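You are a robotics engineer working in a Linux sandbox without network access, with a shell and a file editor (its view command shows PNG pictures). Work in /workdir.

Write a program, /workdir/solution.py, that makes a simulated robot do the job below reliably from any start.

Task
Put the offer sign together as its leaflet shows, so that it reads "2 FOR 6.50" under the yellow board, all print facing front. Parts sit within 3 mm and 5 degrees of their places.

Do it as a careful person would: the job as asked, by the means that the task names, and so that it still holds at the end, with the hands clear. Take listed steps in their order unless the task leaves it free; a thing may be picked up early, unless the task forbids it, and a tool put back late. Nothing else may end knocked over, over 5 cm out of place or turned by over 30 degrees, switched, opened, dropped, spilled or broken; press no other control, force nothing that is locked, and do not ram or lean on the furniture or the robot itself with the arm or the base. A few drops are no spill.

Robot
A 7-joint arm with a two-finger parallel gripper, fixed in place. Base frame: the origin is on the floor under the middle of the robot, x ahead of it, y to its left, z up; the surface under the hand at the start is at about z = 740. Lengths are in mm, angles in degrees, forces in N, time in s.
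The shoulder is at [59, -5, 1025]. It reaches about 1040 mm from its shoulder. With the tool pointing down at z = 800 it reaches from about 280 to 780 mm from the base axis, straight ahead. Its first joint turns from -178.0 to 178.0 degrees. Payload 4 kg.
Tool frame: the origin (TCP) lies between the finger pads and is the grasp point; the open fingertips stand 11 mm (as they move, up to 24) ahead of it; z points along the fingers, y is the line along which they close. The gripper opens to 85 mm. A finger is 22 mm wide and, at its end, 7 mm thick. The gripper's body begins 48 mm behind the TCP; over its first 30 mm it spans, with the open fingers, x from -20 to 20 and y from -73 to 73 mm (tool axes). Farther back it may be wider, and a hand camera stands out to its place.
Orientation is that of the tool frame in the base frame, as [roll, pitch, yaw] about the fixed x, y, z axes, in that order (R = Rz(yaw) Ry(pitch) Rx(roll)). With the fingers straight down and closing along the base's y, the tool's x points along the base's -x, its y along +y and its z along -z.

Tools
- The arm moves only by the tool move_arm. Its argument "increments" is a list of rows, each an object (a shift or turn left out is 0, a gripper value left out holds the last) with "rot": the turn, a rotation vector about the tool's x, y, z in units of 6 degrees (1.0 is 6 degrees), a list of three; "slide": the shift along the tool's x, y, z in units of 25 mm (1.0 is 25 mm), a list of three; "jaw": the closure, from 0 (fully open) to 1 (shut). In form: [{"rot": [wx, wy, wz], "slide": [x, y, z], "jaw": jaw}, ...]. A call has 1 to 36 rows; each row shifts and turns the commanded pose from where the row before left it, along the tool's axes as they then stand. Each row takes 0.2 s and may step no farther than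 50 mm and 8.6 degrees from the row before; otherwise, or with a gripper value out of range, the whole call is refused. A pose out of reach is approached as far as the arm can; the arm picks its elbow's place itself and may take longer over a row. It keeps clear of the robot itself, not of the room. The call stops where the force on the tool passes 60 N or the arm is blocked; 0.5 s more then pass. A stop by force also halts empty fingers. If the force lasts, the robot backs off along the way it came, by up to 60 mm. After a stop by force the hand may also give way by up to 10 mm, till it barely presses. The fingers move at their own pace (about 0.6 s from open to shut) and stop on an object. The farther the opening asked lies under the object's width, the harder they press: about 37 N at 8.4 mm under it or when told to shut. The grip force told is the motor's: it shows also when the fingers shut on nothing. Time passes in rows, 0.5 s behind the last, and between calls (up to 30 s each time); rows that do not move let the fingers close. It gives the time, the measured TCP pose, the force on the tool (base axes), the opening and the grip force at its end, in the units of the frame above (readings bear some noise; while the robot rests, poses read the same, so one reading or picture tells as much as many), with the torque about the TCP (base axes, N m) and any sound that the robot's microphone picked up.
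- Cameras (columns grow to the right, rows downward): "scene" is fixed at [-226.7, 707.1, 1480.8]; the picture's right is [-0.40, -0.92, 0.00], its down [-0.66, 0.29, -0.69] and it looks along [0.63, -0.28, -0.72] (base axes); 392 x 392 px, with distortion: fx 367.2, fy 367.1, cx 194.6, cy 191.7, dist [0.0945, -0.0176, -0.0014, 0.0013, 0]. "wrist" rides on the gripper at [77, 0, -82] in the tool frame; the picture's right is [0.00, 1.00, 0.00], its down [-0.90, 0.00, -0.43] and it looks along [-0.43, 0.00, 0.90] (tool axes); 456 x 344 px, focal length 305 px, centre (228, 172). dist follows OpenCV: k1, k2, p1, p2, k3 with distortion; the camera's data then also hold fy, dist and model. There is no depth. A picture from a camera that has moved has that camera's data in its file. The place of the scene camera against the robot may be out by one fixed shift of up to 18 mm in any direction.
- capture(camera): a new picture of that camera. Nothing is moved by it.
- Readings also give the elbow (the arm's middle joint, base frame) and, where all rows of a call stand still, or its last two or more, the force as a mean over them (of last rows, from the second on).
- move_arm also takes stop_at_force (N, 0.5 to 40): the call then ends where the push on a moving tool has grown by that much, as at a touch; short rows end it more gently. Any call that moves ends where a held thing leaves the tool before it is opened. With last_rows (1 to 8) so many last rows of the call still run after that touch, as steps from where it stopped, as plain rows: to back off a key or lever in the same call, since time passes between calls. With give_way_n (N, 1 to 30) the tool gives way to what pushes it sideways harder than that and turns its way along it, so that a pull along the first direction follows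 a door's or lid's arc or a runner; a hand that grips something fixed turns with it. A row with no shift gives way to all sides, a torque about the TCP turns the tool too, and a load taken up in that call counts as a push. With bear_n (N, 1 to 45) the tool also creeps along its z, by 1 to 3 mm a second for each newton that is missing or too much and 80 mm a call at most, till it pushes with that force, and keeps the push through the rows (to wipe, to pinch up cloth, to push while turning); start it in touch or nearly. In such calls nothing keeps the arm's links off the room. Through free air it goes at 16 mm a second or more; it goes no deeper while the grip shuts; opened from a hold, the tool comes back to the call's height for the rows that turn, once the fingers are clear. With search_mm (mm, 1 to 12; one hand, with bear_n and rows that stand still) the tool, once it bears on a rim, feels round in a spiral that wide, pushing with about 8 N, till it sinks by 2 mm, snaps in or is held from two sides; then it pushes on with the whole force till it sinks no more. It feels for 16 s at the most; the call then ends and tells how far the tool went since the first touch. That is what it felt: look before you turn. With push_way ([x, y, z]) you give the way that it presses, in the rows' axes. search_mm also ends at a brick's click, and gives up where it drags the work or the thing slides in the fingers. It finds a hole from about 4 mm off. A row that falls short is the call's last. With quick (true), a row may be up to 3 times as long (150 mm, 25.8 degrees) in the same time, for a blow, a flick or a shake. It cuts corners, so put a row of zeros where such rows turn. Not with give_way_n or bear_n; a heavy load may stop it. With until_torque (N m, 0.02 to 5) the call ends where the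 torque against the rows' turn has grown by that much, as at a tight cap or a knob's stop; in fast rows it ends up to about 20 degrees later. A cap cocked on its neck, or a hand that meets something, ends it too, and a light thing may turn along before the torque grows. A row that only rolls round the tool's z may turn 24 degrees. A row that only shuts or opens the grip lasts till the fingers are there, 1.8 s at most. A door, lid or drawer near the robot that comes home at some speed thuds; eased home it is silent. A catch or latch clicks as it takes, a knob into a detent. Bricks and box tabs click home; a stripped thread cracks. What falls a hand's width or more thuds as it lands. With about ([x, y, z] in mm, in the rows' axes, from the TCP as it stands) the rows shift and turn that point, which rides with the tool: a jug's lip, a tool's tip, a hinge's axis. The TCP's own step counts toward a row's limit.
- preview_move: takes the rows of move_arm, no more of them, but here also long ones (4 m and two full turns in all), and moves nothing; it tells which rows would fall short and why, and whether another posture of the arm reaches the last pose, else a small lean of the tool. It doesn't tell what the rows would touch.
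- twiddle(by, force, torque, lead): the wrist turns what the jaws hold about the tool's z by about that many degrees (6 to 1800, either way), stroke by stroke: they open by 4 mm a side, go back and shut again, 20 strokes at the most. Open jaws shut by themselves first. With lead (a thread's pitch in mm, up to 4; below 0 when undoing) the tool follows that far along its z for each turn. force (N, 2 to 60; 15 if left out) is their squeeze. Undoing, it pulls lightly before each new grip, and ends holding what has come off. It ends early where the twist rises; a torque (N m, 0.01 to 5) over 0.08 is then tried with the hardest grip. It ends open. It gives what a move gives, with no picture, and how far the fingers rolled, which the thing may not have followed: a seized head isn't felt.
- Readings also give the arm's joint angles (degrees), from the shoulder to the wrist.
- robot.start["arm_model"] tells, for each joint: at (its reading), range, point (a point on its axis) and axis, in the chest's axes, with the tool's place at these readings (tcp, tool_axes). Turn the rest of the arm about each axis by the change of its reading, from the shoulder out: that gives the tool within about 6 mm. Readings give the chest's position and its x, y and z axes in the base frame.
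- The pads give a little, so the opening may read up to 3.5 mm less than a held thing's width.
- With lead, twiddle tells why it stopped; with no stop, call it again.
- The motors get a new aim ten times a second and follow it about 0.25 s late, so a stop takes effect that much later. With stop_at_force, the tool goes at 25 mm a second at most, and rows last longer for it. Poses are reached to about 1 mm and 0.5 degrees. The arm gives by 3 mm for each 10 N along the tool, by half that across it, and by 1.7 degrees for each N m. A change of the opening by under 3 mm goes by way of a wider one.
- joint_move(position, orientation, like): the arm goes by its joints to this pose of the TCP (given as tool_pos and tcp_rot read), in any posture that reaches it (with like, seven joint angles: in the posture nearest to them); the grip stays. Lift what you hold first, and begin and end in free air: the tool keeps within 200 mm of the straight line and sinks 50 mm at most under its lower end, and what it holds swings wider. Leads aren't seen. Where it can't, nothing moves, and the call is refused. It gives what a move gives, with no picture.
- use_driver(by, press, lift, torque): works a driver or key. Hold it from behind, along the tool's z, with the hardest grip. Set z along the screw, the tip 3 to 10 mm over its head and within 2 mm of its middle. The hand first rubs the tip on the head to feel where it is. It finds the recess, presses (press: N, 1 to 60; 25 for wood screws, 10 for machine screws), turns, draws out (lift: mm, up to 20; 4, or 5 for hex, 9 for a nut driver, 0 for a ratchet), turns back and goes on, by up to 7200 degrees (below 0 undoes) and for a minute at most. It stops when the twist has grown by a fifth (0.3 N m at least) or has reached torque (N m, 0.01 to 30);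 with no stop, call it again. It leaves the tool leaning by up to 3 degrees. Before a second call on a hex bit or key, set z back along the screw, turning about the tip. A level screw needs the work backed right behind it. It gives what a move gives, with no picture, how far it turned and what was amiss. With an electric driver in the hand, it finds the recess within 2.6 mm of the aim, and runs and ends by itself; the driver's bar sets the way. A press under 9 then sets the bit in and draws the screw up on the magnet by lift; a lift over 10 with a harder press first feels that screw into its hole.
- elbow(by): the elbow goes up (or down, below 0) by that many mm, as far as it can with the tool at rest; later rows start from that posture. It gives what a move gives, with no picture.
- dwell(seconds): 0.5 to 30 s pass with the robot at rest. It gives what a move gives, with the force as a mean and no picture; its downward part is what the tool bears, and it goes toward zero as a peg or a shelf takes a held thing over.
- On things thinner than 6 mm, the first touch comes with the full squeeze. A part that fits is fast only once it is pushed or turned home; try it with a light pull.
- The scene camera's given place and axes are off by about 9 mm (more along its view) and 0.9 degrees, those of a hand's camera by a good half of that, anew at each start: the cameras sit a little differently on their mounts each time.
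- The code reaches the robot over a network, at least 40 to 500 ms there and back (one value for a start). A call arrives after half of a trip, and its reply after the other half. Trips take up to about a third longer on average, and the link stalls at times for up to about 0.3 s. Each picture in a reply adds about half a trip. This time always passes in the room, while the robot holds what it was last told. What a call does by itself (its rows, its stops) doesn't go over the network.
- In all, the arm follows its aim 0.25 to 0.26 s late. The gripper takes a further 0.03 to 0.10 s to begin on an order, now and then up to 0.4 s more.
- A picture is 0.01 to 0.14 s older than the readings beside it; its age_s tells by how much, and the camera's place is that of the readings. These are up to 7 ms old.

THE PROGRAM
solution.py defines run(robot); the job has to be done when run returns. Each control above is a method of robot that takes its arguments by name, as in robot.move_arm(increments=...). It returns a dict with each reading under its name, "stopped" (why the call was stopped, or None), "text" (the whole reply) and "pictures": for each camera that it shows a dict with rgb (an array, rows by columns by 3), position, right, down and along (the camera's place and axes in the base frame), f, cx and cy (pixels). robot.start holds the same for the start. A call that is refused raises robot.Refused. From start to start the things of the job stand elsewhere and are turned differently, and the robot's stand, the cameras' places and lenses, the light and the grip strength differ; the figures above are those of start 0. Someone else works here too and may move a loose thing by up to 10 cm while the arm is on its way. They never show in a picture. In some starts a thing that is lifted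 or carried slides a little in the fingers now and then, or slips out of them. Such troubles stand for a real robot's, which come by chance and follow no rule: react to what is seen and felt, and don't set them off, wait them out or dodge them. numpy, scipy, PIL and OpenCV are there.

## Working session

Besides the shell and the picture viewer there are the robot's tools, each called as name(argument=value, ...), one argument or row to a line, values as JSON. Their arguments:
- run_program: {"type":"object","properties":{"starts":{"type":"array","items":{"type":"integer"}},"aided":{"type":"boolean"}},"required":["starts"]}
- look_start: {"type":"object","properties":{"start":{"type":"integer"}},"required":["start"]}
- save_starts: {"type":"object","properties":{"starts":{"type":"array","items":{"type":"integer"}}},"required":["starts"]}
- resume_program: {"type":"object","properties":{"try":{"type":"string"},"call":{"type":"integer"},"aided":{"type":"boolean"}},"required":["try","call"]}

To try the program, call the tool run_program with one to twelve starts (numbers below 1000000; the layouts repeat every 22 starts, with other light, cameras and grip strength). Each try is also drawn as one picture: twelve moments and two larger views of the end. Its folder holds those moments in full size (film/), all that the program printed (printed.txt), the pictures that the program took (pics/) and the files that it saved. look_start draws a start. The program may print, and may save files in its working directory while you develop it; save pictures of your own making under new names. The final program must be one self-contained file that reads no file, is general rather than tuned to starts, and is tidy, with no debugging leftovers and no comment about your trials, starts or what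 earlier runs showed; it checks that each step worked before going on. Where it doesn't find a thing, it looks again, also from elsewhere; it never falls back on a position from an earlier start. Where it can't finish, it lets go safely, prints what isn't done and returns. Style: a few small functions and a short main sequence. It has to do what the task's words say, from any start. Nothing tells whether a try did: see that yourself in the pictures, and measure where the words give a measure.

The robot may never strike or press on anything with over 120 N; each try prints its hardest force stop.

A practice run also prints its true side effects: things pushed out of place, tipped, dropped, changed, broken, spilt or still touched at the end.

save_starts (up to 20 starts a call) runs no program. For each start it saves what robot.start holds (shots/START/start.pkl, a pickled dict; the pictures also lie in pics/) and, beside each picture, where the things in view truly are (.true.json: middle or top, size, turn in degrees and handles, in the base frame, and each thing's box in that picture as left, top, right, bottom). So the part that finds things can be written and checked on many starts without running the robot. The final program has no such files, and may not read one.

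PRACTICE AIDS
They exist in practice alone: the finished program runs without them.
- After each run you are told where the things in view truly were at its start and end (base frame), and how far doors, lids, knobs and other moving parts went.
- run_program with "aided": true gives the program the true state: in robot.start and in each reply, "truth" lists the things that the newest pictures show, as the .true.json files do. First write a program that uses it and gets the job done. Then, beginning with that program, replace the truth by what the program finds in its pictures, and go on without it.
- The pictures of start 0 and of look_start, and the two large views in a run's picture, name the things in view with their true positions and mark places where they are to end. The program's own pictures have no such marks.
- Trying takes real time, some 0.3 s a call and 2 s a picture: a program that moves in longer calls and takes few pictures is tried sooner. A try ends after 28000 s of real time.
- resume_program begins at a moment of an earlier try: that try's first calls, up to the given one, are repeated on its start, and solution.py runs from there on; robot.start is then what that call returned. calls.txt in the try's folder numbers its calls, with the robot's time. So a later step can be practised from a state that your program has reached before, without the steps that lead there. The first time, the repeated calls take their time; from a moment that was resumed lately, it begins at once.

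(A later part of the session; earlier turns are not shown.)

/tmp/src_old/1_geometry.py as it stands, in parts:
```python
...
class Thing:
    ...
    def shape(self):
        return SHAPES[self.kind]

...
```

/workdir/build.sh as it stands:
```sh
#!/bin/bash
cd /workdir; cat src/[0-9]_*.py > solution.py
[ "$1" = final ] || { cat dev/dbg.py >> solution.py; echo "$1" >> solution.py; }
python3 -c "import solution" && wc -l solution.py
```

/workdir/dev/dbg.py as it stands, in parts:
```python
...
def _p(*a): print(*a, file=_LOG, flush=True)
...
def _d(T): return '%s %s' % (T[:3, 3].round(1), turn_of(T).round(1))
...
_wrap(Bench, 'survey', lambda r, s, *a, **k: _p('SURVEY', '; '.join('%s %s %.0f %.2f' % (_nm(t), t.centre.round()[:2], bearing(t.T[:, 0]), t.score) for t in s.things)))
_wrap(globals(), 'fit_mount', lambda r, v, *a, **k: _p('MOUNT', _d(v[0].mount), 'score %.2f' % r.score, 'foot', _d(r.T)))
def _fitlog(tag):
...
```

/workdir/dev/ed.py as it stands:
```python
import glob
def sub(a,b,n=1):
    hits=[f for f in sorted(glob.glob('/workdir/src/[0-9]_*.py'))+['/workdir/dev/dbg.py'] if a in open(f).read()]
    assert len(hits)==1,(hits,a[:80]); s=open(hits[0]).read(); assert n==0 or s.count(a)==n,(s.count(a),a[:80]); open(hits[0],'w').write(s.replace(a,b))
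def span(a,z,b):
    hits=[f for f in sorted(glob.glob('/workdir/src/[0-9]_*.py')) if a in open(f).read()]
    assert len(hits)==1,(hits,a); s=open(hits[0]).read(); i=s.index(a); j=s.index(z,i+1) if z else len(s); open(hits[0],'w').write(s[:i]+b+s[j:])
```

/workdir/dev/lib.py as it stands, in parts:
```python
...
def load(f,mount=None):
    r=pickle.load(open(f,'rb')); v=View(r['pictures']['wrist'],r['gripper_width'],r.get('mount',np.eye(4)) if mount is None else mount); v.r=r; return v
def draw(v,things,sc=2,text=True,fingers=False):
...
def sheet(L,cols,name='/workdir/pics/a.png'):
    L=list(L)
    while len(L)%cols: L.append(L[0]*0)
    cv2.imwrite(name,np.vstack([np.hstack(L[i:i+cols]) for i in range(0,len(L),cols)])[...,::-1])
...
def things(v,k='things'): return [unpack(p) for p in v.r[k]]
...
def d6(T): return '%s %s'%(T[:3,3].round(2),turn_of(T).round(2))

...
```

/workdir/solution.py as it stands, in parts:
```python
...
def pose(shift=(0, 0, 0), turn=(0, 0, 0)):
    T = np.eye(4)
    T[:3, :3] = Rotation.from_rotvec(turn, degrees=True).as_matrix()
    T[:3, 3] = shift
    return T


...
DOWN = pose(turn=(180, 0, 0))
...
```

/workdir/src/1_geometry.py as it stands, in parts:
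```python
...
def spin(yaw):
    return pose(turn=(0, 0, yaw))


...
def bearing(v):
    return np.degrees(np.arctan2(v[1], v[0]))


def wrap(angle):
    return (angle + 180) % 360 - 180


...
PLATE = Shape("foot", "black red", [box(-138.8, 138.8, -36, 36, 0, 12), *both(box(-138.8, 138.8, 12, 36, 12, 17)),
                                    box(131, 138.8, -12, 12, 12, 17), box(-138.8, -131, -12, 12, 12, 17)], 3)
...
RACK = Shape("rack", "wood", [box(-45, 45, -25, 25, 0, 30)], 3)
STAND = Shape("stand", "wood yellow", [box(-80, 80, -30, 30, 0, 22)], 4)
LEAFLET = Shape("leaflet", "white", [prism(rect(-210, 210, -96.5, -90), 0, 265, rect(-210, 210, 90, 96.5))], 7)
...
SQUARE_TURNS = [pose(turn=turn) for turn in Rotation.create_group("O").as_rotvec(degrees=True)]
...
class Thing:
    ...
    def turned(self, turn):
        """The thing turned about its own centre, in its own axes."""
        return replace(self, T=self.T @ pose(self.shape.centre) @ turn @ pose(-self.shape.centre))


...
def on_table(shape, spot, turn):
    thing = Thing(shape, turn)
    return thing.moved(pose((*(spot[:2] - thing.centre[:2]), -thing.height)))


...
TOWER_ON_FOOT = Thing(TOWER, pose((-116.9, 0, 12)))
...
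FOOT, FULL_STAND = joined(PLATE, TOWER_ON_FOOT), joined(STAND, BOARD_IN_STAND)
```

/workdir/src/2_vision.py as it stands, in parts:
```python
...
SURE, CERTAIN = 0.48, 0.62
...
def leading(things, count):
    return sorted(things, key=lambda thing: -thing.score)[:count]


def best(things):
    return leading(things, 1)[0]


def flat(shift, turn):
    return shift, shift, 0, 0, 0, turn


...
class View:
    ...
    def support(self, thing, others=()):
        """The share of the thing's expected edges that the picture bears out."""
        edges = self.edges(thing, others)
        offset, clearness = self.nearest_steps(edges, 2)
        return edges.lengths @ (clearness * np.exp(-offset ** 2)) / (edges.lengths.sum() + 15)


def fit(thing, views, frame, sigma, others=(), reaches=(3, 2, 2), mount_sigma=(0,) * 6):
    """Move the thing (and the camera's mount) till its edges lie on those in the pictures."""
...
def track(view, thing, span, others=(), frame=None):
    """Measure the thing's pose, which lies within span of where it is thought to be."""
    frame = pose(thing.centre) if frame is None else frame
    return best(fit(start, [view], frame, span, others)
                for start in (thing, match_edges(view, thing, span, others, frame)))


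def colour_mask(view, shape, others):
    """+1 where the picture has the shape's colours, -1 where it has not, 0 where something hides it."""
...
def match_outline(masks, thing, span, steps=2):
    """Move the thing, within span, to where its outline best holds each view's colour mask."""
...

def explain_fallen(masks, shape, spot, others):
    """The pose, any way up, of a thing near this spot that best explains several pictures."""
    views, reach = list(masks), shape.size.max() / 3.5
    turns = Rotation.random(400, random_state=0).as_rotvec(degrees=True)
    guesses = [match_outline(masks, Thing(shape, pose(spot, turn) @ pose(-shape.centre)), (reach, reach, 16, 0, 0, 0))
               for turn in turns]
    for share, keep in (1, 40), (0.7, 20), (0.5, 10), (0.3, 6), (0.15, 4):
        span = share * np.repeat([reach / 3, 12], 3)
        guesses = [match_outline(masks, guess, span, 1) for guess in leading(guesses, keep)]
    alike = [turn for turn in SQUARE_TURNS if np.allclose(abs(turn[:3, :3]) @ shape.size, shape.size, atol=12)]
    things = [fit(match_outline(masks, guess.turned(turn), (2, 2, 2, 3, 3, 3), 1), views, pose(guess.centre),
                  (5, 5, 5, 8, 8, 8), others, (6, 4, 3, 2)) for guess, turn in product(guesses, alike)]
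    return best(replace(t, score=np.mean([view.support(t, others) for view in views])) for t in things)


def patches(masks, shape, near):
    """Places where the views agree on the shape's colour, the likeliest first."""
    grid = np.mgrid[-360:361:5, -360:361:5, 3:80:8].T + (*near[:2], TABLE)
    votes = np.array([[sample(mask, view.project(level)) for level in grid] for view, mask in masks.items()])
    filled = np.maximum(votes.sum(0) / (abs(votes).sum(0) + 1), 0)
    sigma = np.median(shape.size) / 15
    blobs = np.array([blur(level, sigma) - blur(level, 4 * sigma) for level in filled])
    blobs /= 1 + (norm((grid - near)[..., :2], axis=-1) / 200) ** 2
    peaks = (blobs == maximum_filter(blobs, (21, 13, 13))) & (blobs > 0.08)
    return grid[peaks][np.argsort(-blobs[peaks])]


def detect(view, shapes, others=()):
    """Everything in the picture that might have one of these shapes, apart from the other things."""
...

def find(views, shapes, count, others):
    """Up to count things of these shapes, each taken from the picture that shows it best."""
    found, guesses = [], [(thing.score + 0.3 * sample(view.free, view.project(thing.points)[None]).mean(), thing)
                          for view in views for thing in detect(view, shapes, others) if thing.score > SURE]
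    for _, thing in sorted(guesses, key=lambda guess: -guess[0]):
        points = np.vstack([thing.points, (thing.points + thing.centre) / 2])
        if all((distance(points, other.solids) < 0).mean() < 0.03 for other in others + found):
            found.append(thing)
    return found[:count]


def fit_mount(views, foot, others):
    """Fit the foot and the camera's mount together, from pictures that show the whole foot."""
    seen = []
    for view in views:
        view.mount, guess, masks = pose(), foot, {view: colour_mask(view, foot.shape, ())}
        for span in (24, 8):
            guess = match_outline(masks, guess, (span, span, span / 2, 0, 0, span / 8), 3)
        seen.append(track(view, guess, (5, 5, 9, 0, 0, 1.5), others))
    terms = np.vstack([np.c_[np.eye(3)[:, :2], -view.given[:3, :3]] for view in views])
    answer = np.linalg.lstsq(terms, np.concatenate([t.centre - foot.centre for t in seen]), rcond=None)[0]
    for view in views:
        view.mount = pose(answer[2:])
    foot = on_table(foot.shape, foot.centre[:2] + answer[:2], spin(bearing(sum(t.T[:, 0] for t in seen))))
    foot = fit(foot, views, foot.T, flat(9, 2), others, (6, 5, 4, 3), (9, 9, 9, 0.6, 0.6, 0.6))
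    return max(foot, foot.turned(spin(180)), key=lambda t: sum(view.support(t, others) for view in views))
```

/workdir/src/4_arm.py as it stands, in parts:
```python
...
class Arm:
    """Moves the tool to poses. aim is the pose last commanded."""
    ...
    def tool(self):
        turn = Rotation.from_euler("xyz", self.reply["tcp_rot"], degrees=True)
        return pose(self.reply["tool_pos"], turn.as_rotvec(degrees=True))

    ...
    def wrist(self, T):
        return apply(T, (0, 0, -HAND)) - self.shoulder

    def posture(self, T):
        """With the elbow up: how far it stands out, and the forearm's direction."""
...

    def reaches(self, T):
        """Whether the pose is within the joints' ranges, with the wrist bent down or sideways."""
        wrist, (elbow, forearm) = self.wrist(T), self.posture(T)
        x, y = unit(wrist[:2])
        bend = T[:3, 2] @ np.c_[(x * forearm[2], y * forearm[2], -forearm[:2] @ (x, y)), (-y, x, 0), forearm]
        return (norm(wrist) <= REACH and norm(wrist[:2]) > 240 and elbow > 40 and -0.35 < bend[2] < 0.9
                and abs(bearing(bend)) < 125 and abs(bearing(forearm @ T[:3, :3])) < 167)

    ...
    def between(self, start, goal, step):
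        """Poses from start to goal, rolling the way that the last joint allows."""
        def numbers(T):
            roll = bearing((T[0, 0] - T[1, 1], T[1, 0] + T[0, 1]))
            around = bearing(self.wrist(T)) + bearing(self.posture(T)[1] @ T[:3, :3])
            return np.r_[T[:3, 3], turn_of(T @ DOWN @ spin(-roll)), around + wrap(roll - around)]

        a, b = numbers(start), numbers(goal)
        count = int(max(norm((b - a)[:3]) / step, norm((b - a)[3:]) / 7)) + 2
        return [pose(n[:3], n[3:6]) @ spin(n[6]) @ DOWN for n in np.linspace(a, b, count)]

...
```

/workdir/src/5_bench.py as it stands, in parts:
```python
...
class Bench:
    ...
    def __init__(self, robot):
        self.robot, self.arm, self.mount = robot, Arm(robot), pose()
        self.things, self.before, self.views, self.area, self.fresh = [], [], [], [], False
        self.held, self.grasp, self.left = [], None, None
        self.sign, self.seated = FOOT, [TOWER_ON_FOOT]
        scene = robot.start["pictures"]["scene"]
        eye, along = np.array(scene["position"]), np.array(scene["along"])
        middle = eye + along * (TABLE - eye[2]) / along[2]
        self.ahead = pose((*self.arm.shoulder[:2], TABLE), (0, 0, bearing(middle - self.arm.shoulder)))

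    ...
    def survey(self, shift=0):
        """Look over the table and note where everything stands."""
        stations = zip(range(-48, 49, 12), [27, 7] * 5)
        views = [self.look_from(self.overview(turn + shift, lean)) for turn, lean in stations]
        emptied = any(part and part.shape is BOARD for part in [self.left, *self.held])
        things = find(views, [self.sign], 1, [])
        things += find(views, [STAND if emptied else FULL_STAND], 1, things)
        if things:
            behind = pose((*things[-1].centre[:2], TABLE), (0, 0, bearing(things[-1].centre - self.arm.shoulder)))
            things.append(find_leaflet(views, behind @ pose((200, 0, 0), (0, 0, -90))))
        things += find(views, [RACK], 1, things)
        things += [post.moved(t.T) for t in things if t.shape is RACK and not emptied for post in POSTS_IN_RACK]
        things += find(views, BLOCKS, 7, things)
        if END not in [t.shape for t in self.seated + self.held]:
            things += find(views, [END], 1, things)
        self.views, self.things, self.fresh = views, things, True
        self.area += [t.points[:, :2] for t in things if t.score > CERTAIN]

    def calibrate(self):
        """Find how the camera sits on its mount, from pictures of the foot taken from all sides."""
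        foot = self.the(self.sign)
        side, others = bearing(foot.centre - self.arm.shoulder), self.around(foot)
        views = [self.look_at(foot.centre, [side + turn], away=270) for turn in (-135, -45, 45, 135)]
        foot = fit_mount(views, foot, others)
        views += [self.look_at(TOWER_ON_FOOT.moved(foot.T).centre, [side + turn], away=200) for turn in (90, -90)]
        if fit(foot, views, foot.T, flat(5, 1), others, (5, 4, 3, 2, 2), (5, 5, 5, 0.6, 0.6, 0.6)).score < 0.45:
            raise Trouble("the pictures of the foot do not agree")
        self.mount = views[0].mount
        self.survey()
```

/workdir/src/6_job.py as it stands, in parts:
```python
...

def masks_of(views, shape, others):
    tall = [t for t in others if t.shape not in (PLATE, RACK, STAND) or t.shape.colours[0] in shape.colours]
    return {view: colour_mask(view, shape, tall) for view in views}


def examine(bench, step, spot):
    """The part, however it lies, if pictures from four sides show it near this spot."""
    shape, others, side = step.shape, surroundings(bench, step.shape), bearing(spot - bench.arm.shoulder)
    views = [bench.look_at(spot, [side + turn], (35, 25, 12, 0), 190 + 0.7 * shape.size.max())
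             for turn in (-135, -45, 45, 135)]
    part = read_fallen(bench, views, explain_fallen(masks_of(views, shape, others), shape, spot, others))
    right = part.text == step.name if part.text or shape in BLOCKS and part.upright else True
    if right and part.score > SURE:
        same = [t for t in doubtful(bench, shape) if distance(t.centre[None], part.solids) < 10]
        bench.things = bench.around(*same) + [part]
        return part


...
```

View /workdir/pics/a.png

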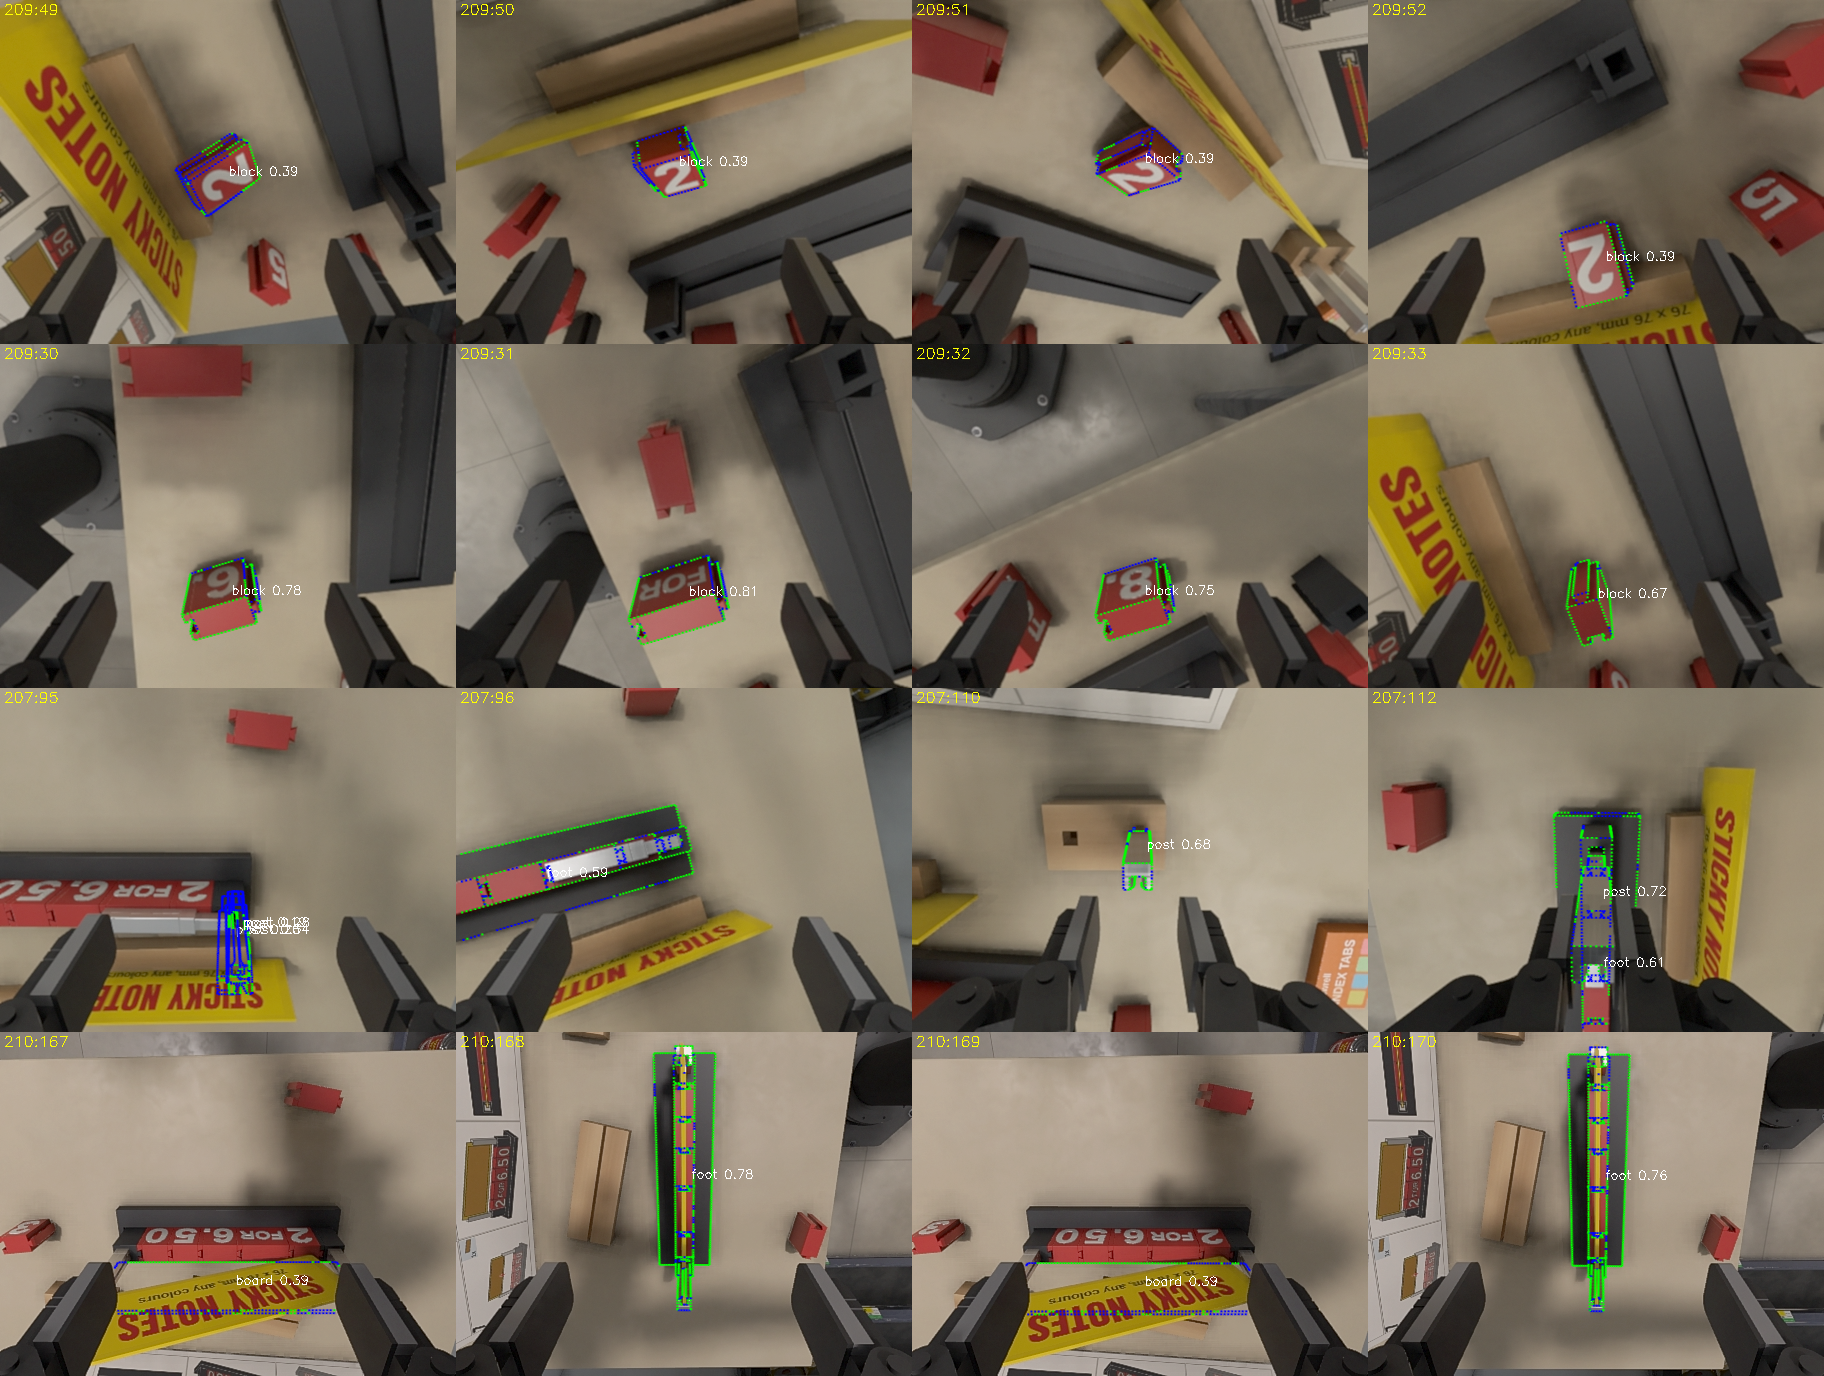

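```bash
cd /workdir; sed -n 33,48p runs/019_start211/log.txt | cut -c1-200; awk '/PLAN board.*insert/{n++} n==2' runs/019_start210/log.txt | head -16 | cut -c1-200; grep -h "pic" runs/01[4-9]*/log.txt | sed -E 's/.*q \[//; s/\]//' | awk '$1>86 {print int($1), int($2), int($3)}' | sort -n | uniq | awk '{printf "(%s %s %s) ",$1,$2,$3}' | cut -c1-2500
```

```text
  move False {} err [ 89.  118.9 -18.5] [-3.3 19.2 11.2] F [-0.4, 0.1, -0.3] Tq [0.0, -0.03, -0.01] w 85.0  call 53
TROUBLE the arm stopped on its way (out of reach) call 53
  move True {'stop_at_force': 15} err [ 0.8  0.1 -1.2] [0.1 0.1 0.1] F [0.4, -0.1, 0.1] Tq [0.02, 0.0, 0.02] w 85.0  call 55
  move False {} err [-313.1 -531.8 -158.5] [ 29.9  -0.6 -59.2] F [-0.2, 0.5, 0.7] Tq [-0.01, -0.04, -0.01] w 85.0  call 56
TROUBLE the arm stopped on its way (out of reach) call 56
  move True {'stop_at_force': 15} err [ 0. -0.  0.] [-0. -0. -0.] F [0.2, -0.5, 0.5] Tq [-0.01, -0.02, 0.02] w 85.0  call 58
  move False {} err [-398.6 -564.5 -202.1] [ 34.4  -0.6 -68.1] F [0.6, -0.1, -0.5] Tq [-0.01, -0.03, 0.01] w 85.0  call 59
TROUBLE the arm stopped on its way (out of reach) call 59
  move True {'stop_at_force': 15} err [ 0. -0.  0.] [-0. -0. -0.] F [-1.2, -0.8, 0.0] Tq [0.02, 0.03, -0.02] w 85.0  call 61
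  move False {} err [-280.6 -514.1 -142. ] [ 28.1  -0.6 -55.6] F [-0.6, -0.5, -1.0] Tq [0.01, 0.02, -0.04] w 85.0  call 62
TROUBLE the arm stopped on its way (out of reach) call 62
  move True {'stop_at_force': 15} err [ 0. -0.  0.] [-0. -0. -0.] F [-0.2, 0.2, -0.7] Tq [-0.02, -0.02, 0.0] w 85.0  call 64
  move False {} err [-434.  -572.8 -220.1] [ 36.2  -0.6 -71.7] F [0.7, -0.5, 0.0] Tq [0.01, -0.02, 0.0] w 85.0  call 65
TROUBLE the arm stopped on its way (out of reach) call 65
TROUBLE the arm stopped on its way (out of reach) call 65
  move False {} err [ -42.7 -219.5  -20.7] [ 10.2  -0.6 -19.9] F [-0.3, 0.4, 0.3] Tq [0.03, -0.01, 0.0] w 85.0  call 66
  PLAN board [533.  468.9 776.4] [83.1 35.8 22.2] w3 c7.2 -> insert joint 0
  [pic 165 call 596 t=1690] q [  15.   81.   12.   32.  -64.   99. -158.]
    track board 0.81 [-2.  -0.3  0.4] [ 0.  -0.2 -0. ]
  move True {'stop_at_force': 4} err [-0.2  0.6 -0.4] [-0.1 -0.  -0. ] F [-0.3, -0.2, 0.6] Tq [0.01, -0.01, 0.0] w 29.0  call 597
  move True {'stop_at_force': 15} err [ 0.2  0.8 -0.3] [ 0.1 -0.1 -0.1] F [0.3, 0.4, -0.5] Tq [-0.04, 0.0, 0.02] w 2.9  call 599
  PICKED board grasp [-2.8 -0.  71.6] [  0. 171.   0.] skew [0.  5.9 1.6] [30. -0.  0.] w 2.9 26.1
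  [pic 166 call 602 t=1711] q [ 69.  46. -18.  56.  20.  86.  49.]
    track foot 0.71 [-0.2 -0.2 -0. ] [ 0.   0.  -0.1]
    shift [0.   0.11 0.  ]
  move True {'step': 3, 'stop_at_force': 4} err [-0.4  0.7 -0.6] [ 0.2 -0.  -0.3] F [0.6, -0.4, 0.7] Tq [-0.01, 0.02, 0.03] w 2.9  call 604
  move True {'step': 1.2, 'stop_at_force': 4} err [-0.3  0.9 -2.4] [ 0.1 -0.7 -0.3] F [-0.2, 0.2, 4.1] Tq [-0.29, -0.26, 0.02] w 2.9  call 605
  move False {'step': 4, 'stop_at_force': 10} err [ -1.4   1.2 -11. ] [ 0.  -0.6 -0.3] F [0.3, 0.1, 1.7] Tq [-0.07, -0.02, 0.01] w 2.9 stopped in row 13: touch call 606
  move False {'step': 1.2, 'stop_at_force': 8} err [ -3.7   2.3 -25.3] [ 0.  -0.7 -0.4] F [-1.0, -0.1, 1.3] Tq [-0.03, -0.04, 0.05] w 2.9 stopped in row 7: touch call 607
  move False {'step': 4, 'stop_at_force': 10} err [ -1.    1.4 -10.7] [-0.4 -0.4 -0.1] F [-0.9, -0.8, 1.7] Tq [-0.01, 0.04, 0.09] w 2.9 stopped in row 4: touch call 608
  move False {'step': 1.2, 'stop_at_force': 8} err [ -3.4   1.7 -25.6] [-0.4 -0.5 -0.1] F [-1.5, -1.0, 1.8] Tq [-0.02, 0.07, 0.07] w 3.2 stopped in row 7: touch call 609
  SEAT [ 0.1  2.2 19.9] [ 0.4 -0.5  0.2]
(0 0 0) (0 0 194) (0 0 211) (0 0 225) (0 0 252) (0 0 272) (0 0 284) (0 0 287) (0 0 303) (0 0 32) (0 0 322) (0 0 384) (0 0 401) (0 0 431) (0 0 47) (0 0 49) (0 0 50) (87 14 -2) (87 14 19) (87 15 -13) (87 15 -16) (87 16 -22) (87 16 -31) (87 17 -2) (87 17 -34) (87 18 12) (87 18 9) (87 19 -21) (87 22 -40) (87 22 -44) (87 23 -44) (87 23 -46) (87 23 -47) (87 23 -48) (87 24 32) (87 25 -52) (87 26 -57) (87 31 -79) (87 32 -81) (87 42 25) (87 43 25) (87 43 26) (87 44 49) (87 48 36) (87 54 48) (87 56 26) (87 57 62) (87 61 12) (87 62 17) (87 64 15) (87 65 7) (88 14 -3) (88 15 24) (88 16 -24) (88 16 -26) (88 17 -29) (88 18 -19) (88 18 -8) (88 18 2) (88 19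 -16) (88 20 -32) (88 20 -34) (88 21 -31) (88 21 -34) (88 21 -36) (88 22 -39) (88 22 -41) (88 22 -42) (88 22 -43) (88 25 -52) (88 25 -53) (88 25 -54) (88 26 -55) (88 26 -56) (88 26 -57) (88 27 -58) (88 28 -61) (88 28 -62) (88 40 40) (88 43 26) (88 43 28) (88 44 23) (88 47 -13) (88 59 45) (88 60 17) (88 64 12) (89 14 -4) (89 14 14) (89 15 -20) (89 16 -21) (89 16 -27) (89 17 -28) (89 17 4) (89 18 -13) (89 18 -3) (89 18 -9) (89 19 -19) (89 19 -21) (89 19 -26) (89 19 -27) (89 20 -26) (89 20 -29) (89 20 -30) (89 29 -64) (89 36 34) (89 43 38) (89 43 49) (89 44 32) (89 47 39) (89 52 45) (89 54 55) (89 55 56) (89 69 47) (89 69 48) (90 14 14) (90 15 -10) (90 15 -18) (90 16 -21) (90 17 -1) (90 18 -14) (90 18 0) (90 18 11) (90 18 9) (90 19 -16) (90 19 -18) (90 19 -21) (90 20 -28) (90 30 -68) (90 31 -68) (90 37 46) (90 45 8) (90 46 31) (90 47 11) (90 51 60) (90 53 48) (90 58 45) (90 62 -4) (90 63 44) (90 64 18) (90 70 -6) (91 14 -10) (91 15 -11) (91 16 -20) (91 16 -22) (91 17 -6) (91 19 -18) (91 19 -22) (91 20 -26) (91 30 -67) (91 35 33) (91 44 4) (91 46 11) (91 46 42) (91 48 42) (91 61 28) (91 64 22) (91 65 21) (92 14 -1) (92 15 -10) (92 15 -16) (92 15 5) (92 17 7) (92 18 -10) (92 18 -13) (92 18 -16) (92 18 -17) (92 18 -6) (92 18 -8) (92 19 -12) (92 19 -16) (92 23 -10) (92 33 -74) (92 33 -75) (92 38 53) (92 40 7) (92 5 44) (92 57 64) (92 60 51) (92 61 18) (93 14 1) (93 15 -13) (93 18 -11) (93 18 -8) (93 18 21) (93 31 33) (93 39 9) (93 46 13) (93 46 25) (93 47 47) (93 55 31) (93 60 68) (93 61 55) (93 62 3) (93 63 31) (94 15 -8) (94 18 -4) (94 18 -6) (94 18 0) (94 18 1) (94 18 3) (94 48 48) (94 59 22) (94 64 28) (94 65 32) (94 65 60) (95 15 -8) (95 18 6) (95 18 9) (95 46 2) (95 47 56) (95 54 28) (95 55 29) (95 64 28) (96 43 7) (96 49 30) (96 49 71) (96 53 65) (96 59 33) (96 60 56) (96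 72 54) (97 18 4) (97 35 57) (97 42 32) (97 43 78
```

View /workdir/runs/019_start211/film.png

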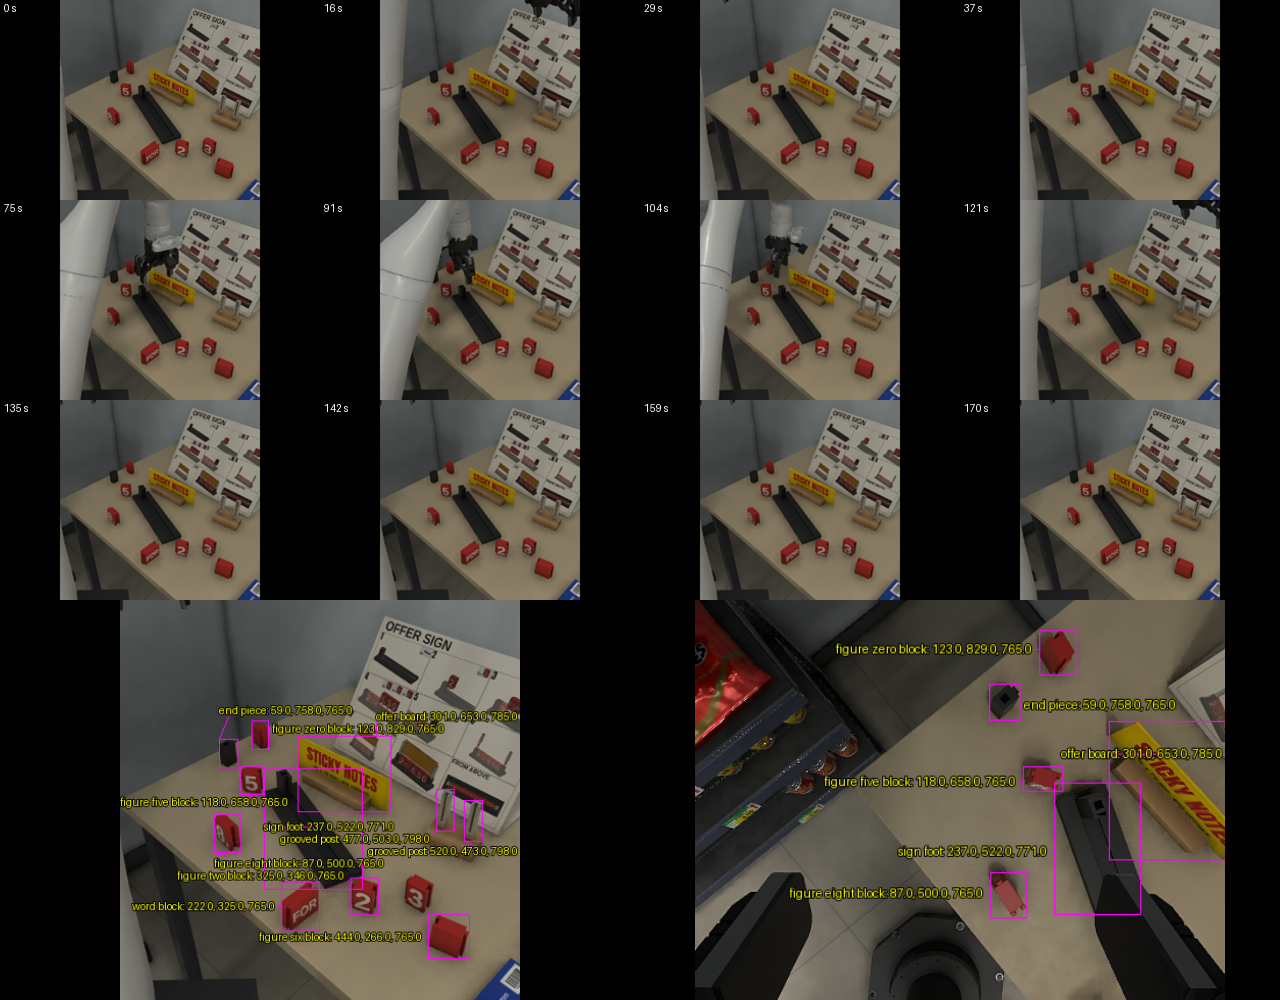

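```bash
cd /workdir; ./build.sh final; cat >> solution.py <<'E'
def run(robot):
    print({k:robot.start[k] for k in ('tool_pos','joint angles','elbow')})
    p=robot.capture(camera='scene')['pictures']['scene']; print(p['position'],p['along'])
    for sl in ([0,1,0],[0,-1,0],[0,0,1]):
        print(sl, robot.preview_move(increments=[{'slide':sl}]*4)['text'][:400])
    r=robot.move_arm(increments=[{'slide':[0,-1,0],'rot':[0,0,-.3]}]*6); print(r['text'][:700])
    T=pose((450,300,1100),(0,0,40))@DOWN
    try:
        r=robot.joint_move(position=list(T[:3,3]),orientation=list(Rotation.from_matrix(T[:3,:3]).as_euler('xyz',degrees=True)),like=[40,18,0,71,0,90,0]); print(r['text'][:700])
    except robot.Refused as e: print('REF',e)
E
```

```text
1277 solution.py
```

resume_program(
  try="019_start211",
  call=55,
)

```text
start 211: the program ran to its end; ended at 145 s after 6 calls; force stops 0; side effects: none; picture: runs/020_start211/film.png
truly, at the start (base frame, mm): sign foot middle [237.0, 522.0, 771.0], turned -65.0 degrees; figure two block middle [325.0, 346.0, 765.0], turned -23.0 degrees; word block middle [222.0, 325.0, 765.0], turned 44.0 degrees; figure six block middle [444.0, 266.0, 765.0], turned 150.0 degrees; figure five block middle [118.0, 658.0, 765.0], turned -11.0 degrees; figure zero block middle [123.0, 829.0, 765.0], turned 126.0 degrees; end piece middle [59.0, 758.0, 765.0], turned -132.0 degrees; grooved post middle [477.0, 503.0, 798.0], turned -125.0 degrees; grooved post middle [520.0, 473.0, 798.0], turned -125.0 degrees; offer board middle [301.0, 653.0, 785.0], turned -42.0 degrees; figure eight block middle [87.0, 500.0, 765.0], turned -50.0 degrees
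truly, at the end (base frame, mm): sign foot middle [237.0, 522.0, 771.0], turned -65.0 degrees; figure two block middle [325.0, 346.0, 765.0], turned -23.0 degrees; word block middle [222.0, 325.0, 765.0], turned 44.0 degrees; figure six block middle [444.0, 266.0, 765.0], turned 150.0 degrees; figure five block middle [118.0, 658.0, 765.0], turned -11.0 degrees; figure zero block middle [123.0, 829.0, 765.0], turned 126.0 degrees; end piece middle [59.0, 758.0, 765.0], turned -132.0 degrees; grooved post middle [477.0, 503.0, 798.0], turned -125.0 degrees; grooved post middle [520.0, 473.0, 798.0], turned -125.0 degrees; offer board middle [301.0, 653.0, 785.0], turned -42.0 degrees; figure three block middle [412.0, 352.0, 765.0], turned -40.0 degrees; pen carton middle [488.0, 170.0, 749.0], turned 44.0 degrees; index tab carton middle [601.0, 276.0, 749.0], turned 49.0 degrees; post holder middle [498.0, 488.0, 755.0], turned -35.0 degrees; brown mailer left inner wall middle [583.0, 118.0, 741.0], turned to 0.0 degrees (shut 90.0, open 0.0); brown mailer left wall top middle [606.0, 94.0, 741.0], turned to 0.0 degrees (shut 90.0, open 0.0)
truly, parts that move: brown mailer left inner wall turns from 90 (shut) to 0 (open) degrees: 0 at the start, 0 to 0 on the way, 0 at the end; brown mailer left wall top turns from 90 (shut) to 0 (open) degrees: 0 at the start, 0 to 0 on the way, 0 at the end
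{'tool_pos': [11.2, 579.0, 1152.9], 'joint angles': [94.9, 17.8, 0.8, 71.3, -1.1, 64.5, 1.5], 'elbow': [54.0, 126.6, 1425.3]}
[ 256.4 -233.1 1435.5] [ 0.0089  0.7904 -0.6125]
[0, 1, 0] every row is in reach
[0, -1, 0] would fall short: row 1, 2, 3, 4 (row 1: the arm would meet the robot's body; short by 25.0 mm and 0.0 degrees; another posture of the arm reaches the last pose)
[0, 0, 1] every row is in reach
clock: 141.2
tool_pos: [11.2, 579.0, 1152.9]
tcp_rot: [-179.8, -26.4, 95.4]
ft_force: [-1.1, 0.1, -0.2]
ft_torque: [0.0, -0.01, 0.0]
gripper_width: 85.0
grasp_force: 0.1
joint angles: [94.9, 17.8, 0.8, 71.3, -1.1, 64.5, 1.5]
elbow: [54.0, 126.6, 1425.3]
out of reach, approached as far as the arm can: row 1 (row 1: the arm would meet the robot's body; short by 25.0 mm and 2.0 degrees)
joints allow a turn about the tool's z of: [0.0, 0.0]
chest position: [-0.0, -0.0, 1024.8]
chest axes: [[1.0, 0.0, 0.0], [0.0, 1.0, 0.0], [0.0, 0.0, 1.0]]
clock: 144.8
tool_pos: [449.9, 299.6, 1099.6]
tcp_rot: [179.9, 0.1, 40.1]
ft_force: [0.2, -0.2, -0.2]
ft_torque: [0.02, 0.06, 0.01]
gripper_width: 85.0
grasp_force: 0.0
joint angles: [40.3, 24.9, 5.0, 64.6, -2.0, 90.7, 4.2]
elbow: [199.7, 112.1, 1404.3]
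chest position: [-0.0, -0.0, 1024.8]
chest axes: [[1.0, 0.0, 0.0], [0.0, 1.0, 0.0], [0.0, 0.0, 1.0]]
```

```bash
cd /workdir; cat > /tmp/a.py <<'E'
exec(open('/workdir/dev/lib.py').read())
R='/workdir/runs/019_start211'
V=[load(R+'/v%03d.pkl'%n) for n in (10,11,12,13)]; T=things(V[0]); foot=T[0]; others=T[1:]
L=[]
for view in V:
    view.mount, guess, masks = pose(), foot, {view: colour_mask(view, foot.shape, ())}
    for span in (24, 8):
        guess = match_outline(masks, guess, (span, span, span / 2, 0, 0, span / 8), 3); print(d6(inv(foot.T)@guess.T),round(guess.score,2))
    r=track(view, guess, (5, 5, 9, 0, 0, 1.5), others); print(' ->',d6(inv(foot.T)@r.T),round(r.score,2)); L.append(draw(view,[r],1))
sheet(L,4)
class Rb: start=pickle.load(open('/workdir/shots/0/start.pkl','rb'))
a=Arm(Rb)
for v in V: print(v.r['joint angles'][6], bearing(a.posture(v.tool)[1]@v.tool[:3,:3]))
E
python3 /tmp/a.py; grep -h "^MOUNT " runs/01[3-9]*/log.txt | awk '{for(i=1;i<=NF;i++) if($i=="score") printf "%s ",$(i+1)}'
```

```text
[14.46 -6.85 12.  ] [ 0.  0. -1.] 0.79
[14.46 -6.85 16.  ] [ 0.    0.   -0.67] 0.79
 -> [10.96 -6.62  8.42] [ 0.    0.   -0.62] 0.59
[  3.81 -10.65   8.  ] [ 0.  0. -2.] 0.85
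[  3.81 -10.65   6.67] [ 0.    0.   -1.67] 0.87
 -> [-2.55 -8.82  7.23] [ 0.    0.   -0.49] 0.52
[0. 0. 8.] [ 0.  0. -1.] 0.75
[0.   0.   9.33] [ 0.    0.   -0.67] 0.76
 -> [-0.21  0.22 10.32] [ 0.    0.   -0.67] 0.66
[10.65  3.81  8.  ] [ 0.  0. -1.] 0.82
[ 8.24  4.95 12.  ] [ 0.    0.   -0.67] 0.84
 -> [4.27 1.28 5.23] [ 0.    0.   -0.56] 0.51
-132.9 -129.97907611476646
-53.1 -41.04917300710758
21.7 41.966296762553554
116.8 131.0373130531985
0.63 0.66 0.56 0.72 0.67 0.67 0.63 0.09 0.48 0.68 0.68 0.65 0.64 0.63 0.72 0.62 0.63 0.57 0.62 0.64 0.59 0.65 0.46 
```

View /workdir/pics/a.png

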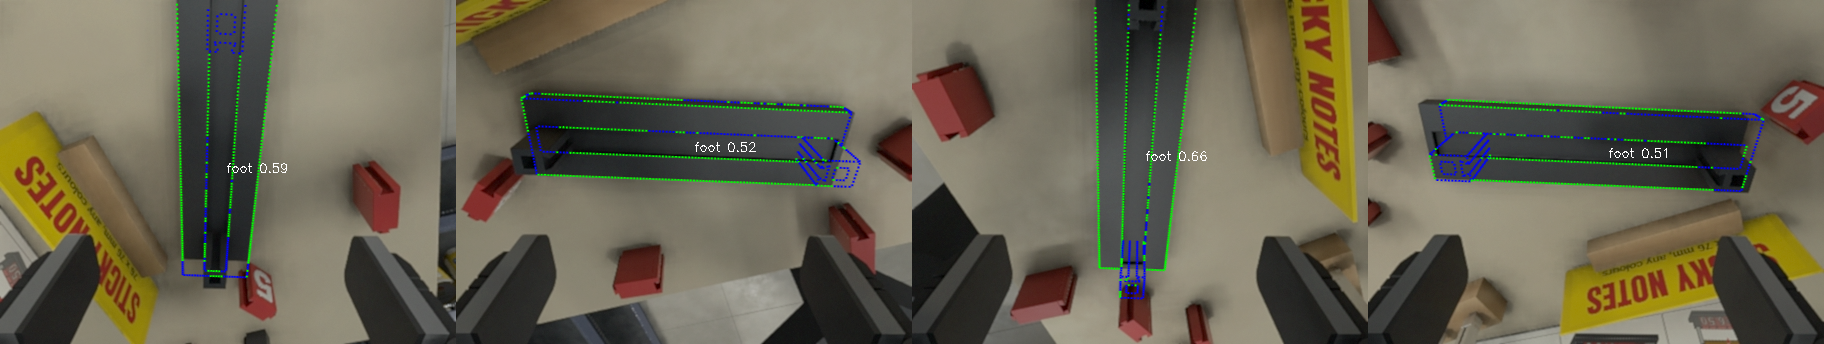

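```bash
cd /workdir; cat > /tmp/e.py <<'E'
exec(open('dev/ed.py').read())
span('''    foot = fit(foot, views, foot.T, flat(9, 2), others''',None,'''    return fit(foot, views, foot.T, flat(9, 2), others, (6, 5, 4, 3), (9, 9, 9, 0.6, 0.6, 0.6)), views[0].mount
''')
sub('''        foot = fit_mount(views, foot, others)
''','''        foot, views[0].mount = max((fit_mount(views, foot.turned(spin(yaw)), others) for yaw in (0, 180)),
                                   key=lambda result: result[0].score)
''')
sub('''        self.mount = views[0].mount
''','''        self.mount, self.heading = views[0].mount, foot.T[:3, 0]
''')
sub('''        self.sign, self.seated = FOOT, [TOWER_ON_FOOT]''','''        self.sign, self.seated, self.heading = FOOT, [TOWER_ON_FOOT], np.zeros(3)''')
sub('''find(views, [self.sign], 1, [])''','''find(views, [self.sign], 1, [], self.heading)''')
sub('''def find(views, shapes, count, others):''','''def find(views, shapes, count, others, heading=(0, 0, 0)):''')
sub('''                          for view in views for thing in detect(view, shapes, others) if thing.score > SURE]''','''                          for view in views for thing in detect(view, shapes, others)
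                          if thing.score > SURE and thing.T[:3, 0] @ heading >= 0]''')
sub('''_p('MOUNT', _d(v[0].mount), 'score %.2f' % r.score, 'foot', _d(r.T))''','''_p('MOUNT', _d(r[1]), 'score %.2f' % r[0].score, 'foot', _d(r[0].T))''')
span('''def explain_fallen(''','''def patches(''','''def settled(thing):
    """The thing resting squarely on the table."""
    axis = abs(thing.T[2, :3]).argmax()
    tilt = np.cross(thing.T[:3, axis], (0, 0, np.sign(thing.T[2, axis])))
    tilt /= np.sinc(np.arcsin(norm(tilt)) / np.pi)
    return on_table(thing.shape, thing.centre, pose(turn=np.degrees(tilt)) @ thing.T)


def explain_fallen(masks, shape, spot, others):
    """The pose, any way up, of a thing near this spot that best explains several pictures."""
    def refined(guess, reaches):
        thing = fit(guess, views, pose(guess.centre), (5, 5, 5, 8, 8, 8), others, reaches)
        return replace(thing, score=np.mean([view.support(thing, others) for view in views]))

    views, reach = list(masks), shape.size.max() / 3.5
    turns = Rotation.random(400, random_state=0).as_rotvec(degrees=True)
    guesses = [match_outline(masks, Thing(shape, pose(spot, turn) @ pose(-shape.centre)), (reach, reach, 16, 0, 0, 0))
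               for turn in turns]
    for share, keep in (1, 40), (0.7, 20), (0.5, 10), (0.3, 6), (0.15, 4):
        span = share * np.repeat([reach / 3, 12], 3)
        guesses = [match_outline(masks, guess, span, 1) for guess in leading(guesses, keep)]
    alike = [turn for turn in SQUARE_TURNS if np.allclose(abs(turn[:3, :3]) @ shape.size, shape.size, atol=14)]
    things = [refined(match_outline(masks, guess.turned(turn), (2, 2, 2, 3, 3, 3), 1), (6, 4, 3, 2))
              for guess, turn in product([*guesses, settled(guesses[0])], alike)]
    for jolts in np.random.default_rng(0).normal(0, np.repeat([2, 250 / shape.size.max()], 3), (3, 12, 6)):
        starts = [*alike, *[pose(jolt[:3], jolt[3:]) for jolt in jolts]]
        things += [refined(best(things).turned(turn), (3, 3, 2)) for turn in starts]
    return best(things)


''')
sub('''3:80:8]''','''3:132:8]''')
span('''def masks_of(''','''def examine(''','''def masks_of(views, shape, others):
    """Colour masks for a part that may lie behind the other things, or on those of another colour."""
    alike = [t for t in others if t.shape.colours[0] in shape.colours or t.shape is LEAFLET]
    tall = [t for t in others if t.shape not in (PLATE, RACK, STAND)]
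    return {view: np.maximum(colour_mask(view, shape, alike), colour_mask(view, shape, alike + tall)) for view in views}


''')
sub('''        def numbers(T):
            roll = bearing((T[0, 0] - T[1, 1], T[1, 0] + T[0, 1]))
            around = bearing(self.wrist(T)) + bearing(self.posture(T)[1] @ T[:3, :3])
''','''        def numbers(T, joint):
            roll = bearing((T[0, 0] - T[1, 1], T[1, 0] + T[0, 1]))
            around = bearing(self.wrist(T)) + joint + wrap(self.last_joint(T) - joint)
''')
sub('''        a, b = numbers(start), numbers(goal)
''','''        a, b = numbers(start, self.reply["joint angles"][6]), numbers(goal, 0)
        if abs(wrap(b[6] - a[6])) < 20:
            b[6] = a[6] + wrap(b[6] - a[6])
''')
sub('''abs(bearing(forearm @ T[:3, :3])) < 167''','''abs(self.last_joint(T)) < 167''')
sub('''    def reaches(self, T):''','''    def last_joint(self, T):
        return bearing(self.posture(T)[1] @ T[:3, :3])

    def reaches(self, T):''')
E
python3 /tmp/e.py; grep -n "around = " src/4_arm.py; cat > /tmp/a.py <<'E'
exec(open('/workdir/dev/lib.py').read())
class Rb: start=pickle.load(open('/workdir/shots/0/start.pkl','rb'))
a=Arm(Rb)
for y in (0,40,100): 
    T=pose((500,0,900),(0,0,y))@DOWN; print(y,a.last_joint(T))
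for i in range(22):
    class Rb: start=pickle.load(open(f'/workdir/shots/{i}/start.pkl','rb'))
    a=Arm(Rb); print(np.round(Rb.start['joint angles']).astype(int).tolist(), round(a.last_joint(a.tool)),end='; ')
E
python3 /tmp/a.py
```

```text
59:            around = bearing(self.wrist(T)) + joint + wrap(self.last_joint(T) - joint)
0 -0.6764751403521726
40 39.32352485964783
100 99.32352485964785
[-14, 22, -50, 92, 17, 74, 141] 158; [91, 20, 2, 79, 0, 80, 90] 89; [1, 17, -35, 88, 10, 78, 143] 152; [83, 19, 4, 80, -1, 81, 102] 99; [94, 27, -25, 80, 11, 76, 60] 69; [97, 10, 0, 92, 0, 78, 82] 82; [71, 17, 0, 78, 0, 84, 109] 109; [-2, 19, -38, 93, 12, 73, 142] 153; [49, 22, -5, 81, 2, 77, 126] 127; [-37, 32, -65, 82, 28, 84, 152] 177; [28, 27, -14, 76, 6, 77, 139] 143; [94, 26, -16, 85, 7, 71, 69] 75; [94, 25, -16, 82, 7, 74, 70] 75; [91, 26, -31, 77, 13, 80, 58] 69; [44, 16, -3, 91, 1, 73, 133] 133; [78, 16, -2, 92, 1, 72, 99] 99; [-3, 28, 38, 77, -17, 80, -140] -155; [30, 19, -9, 76, 3, 85, 141] 143; [77, 25, 1, 82, 0, 74, 104] 103; [72, 18, 1, 84, 0, 79, 109] 108; [65, 17, -1, 83, 0, 80, 114] 113; [78, 13, -36, 87, 8, 82, 67] 74; 
```

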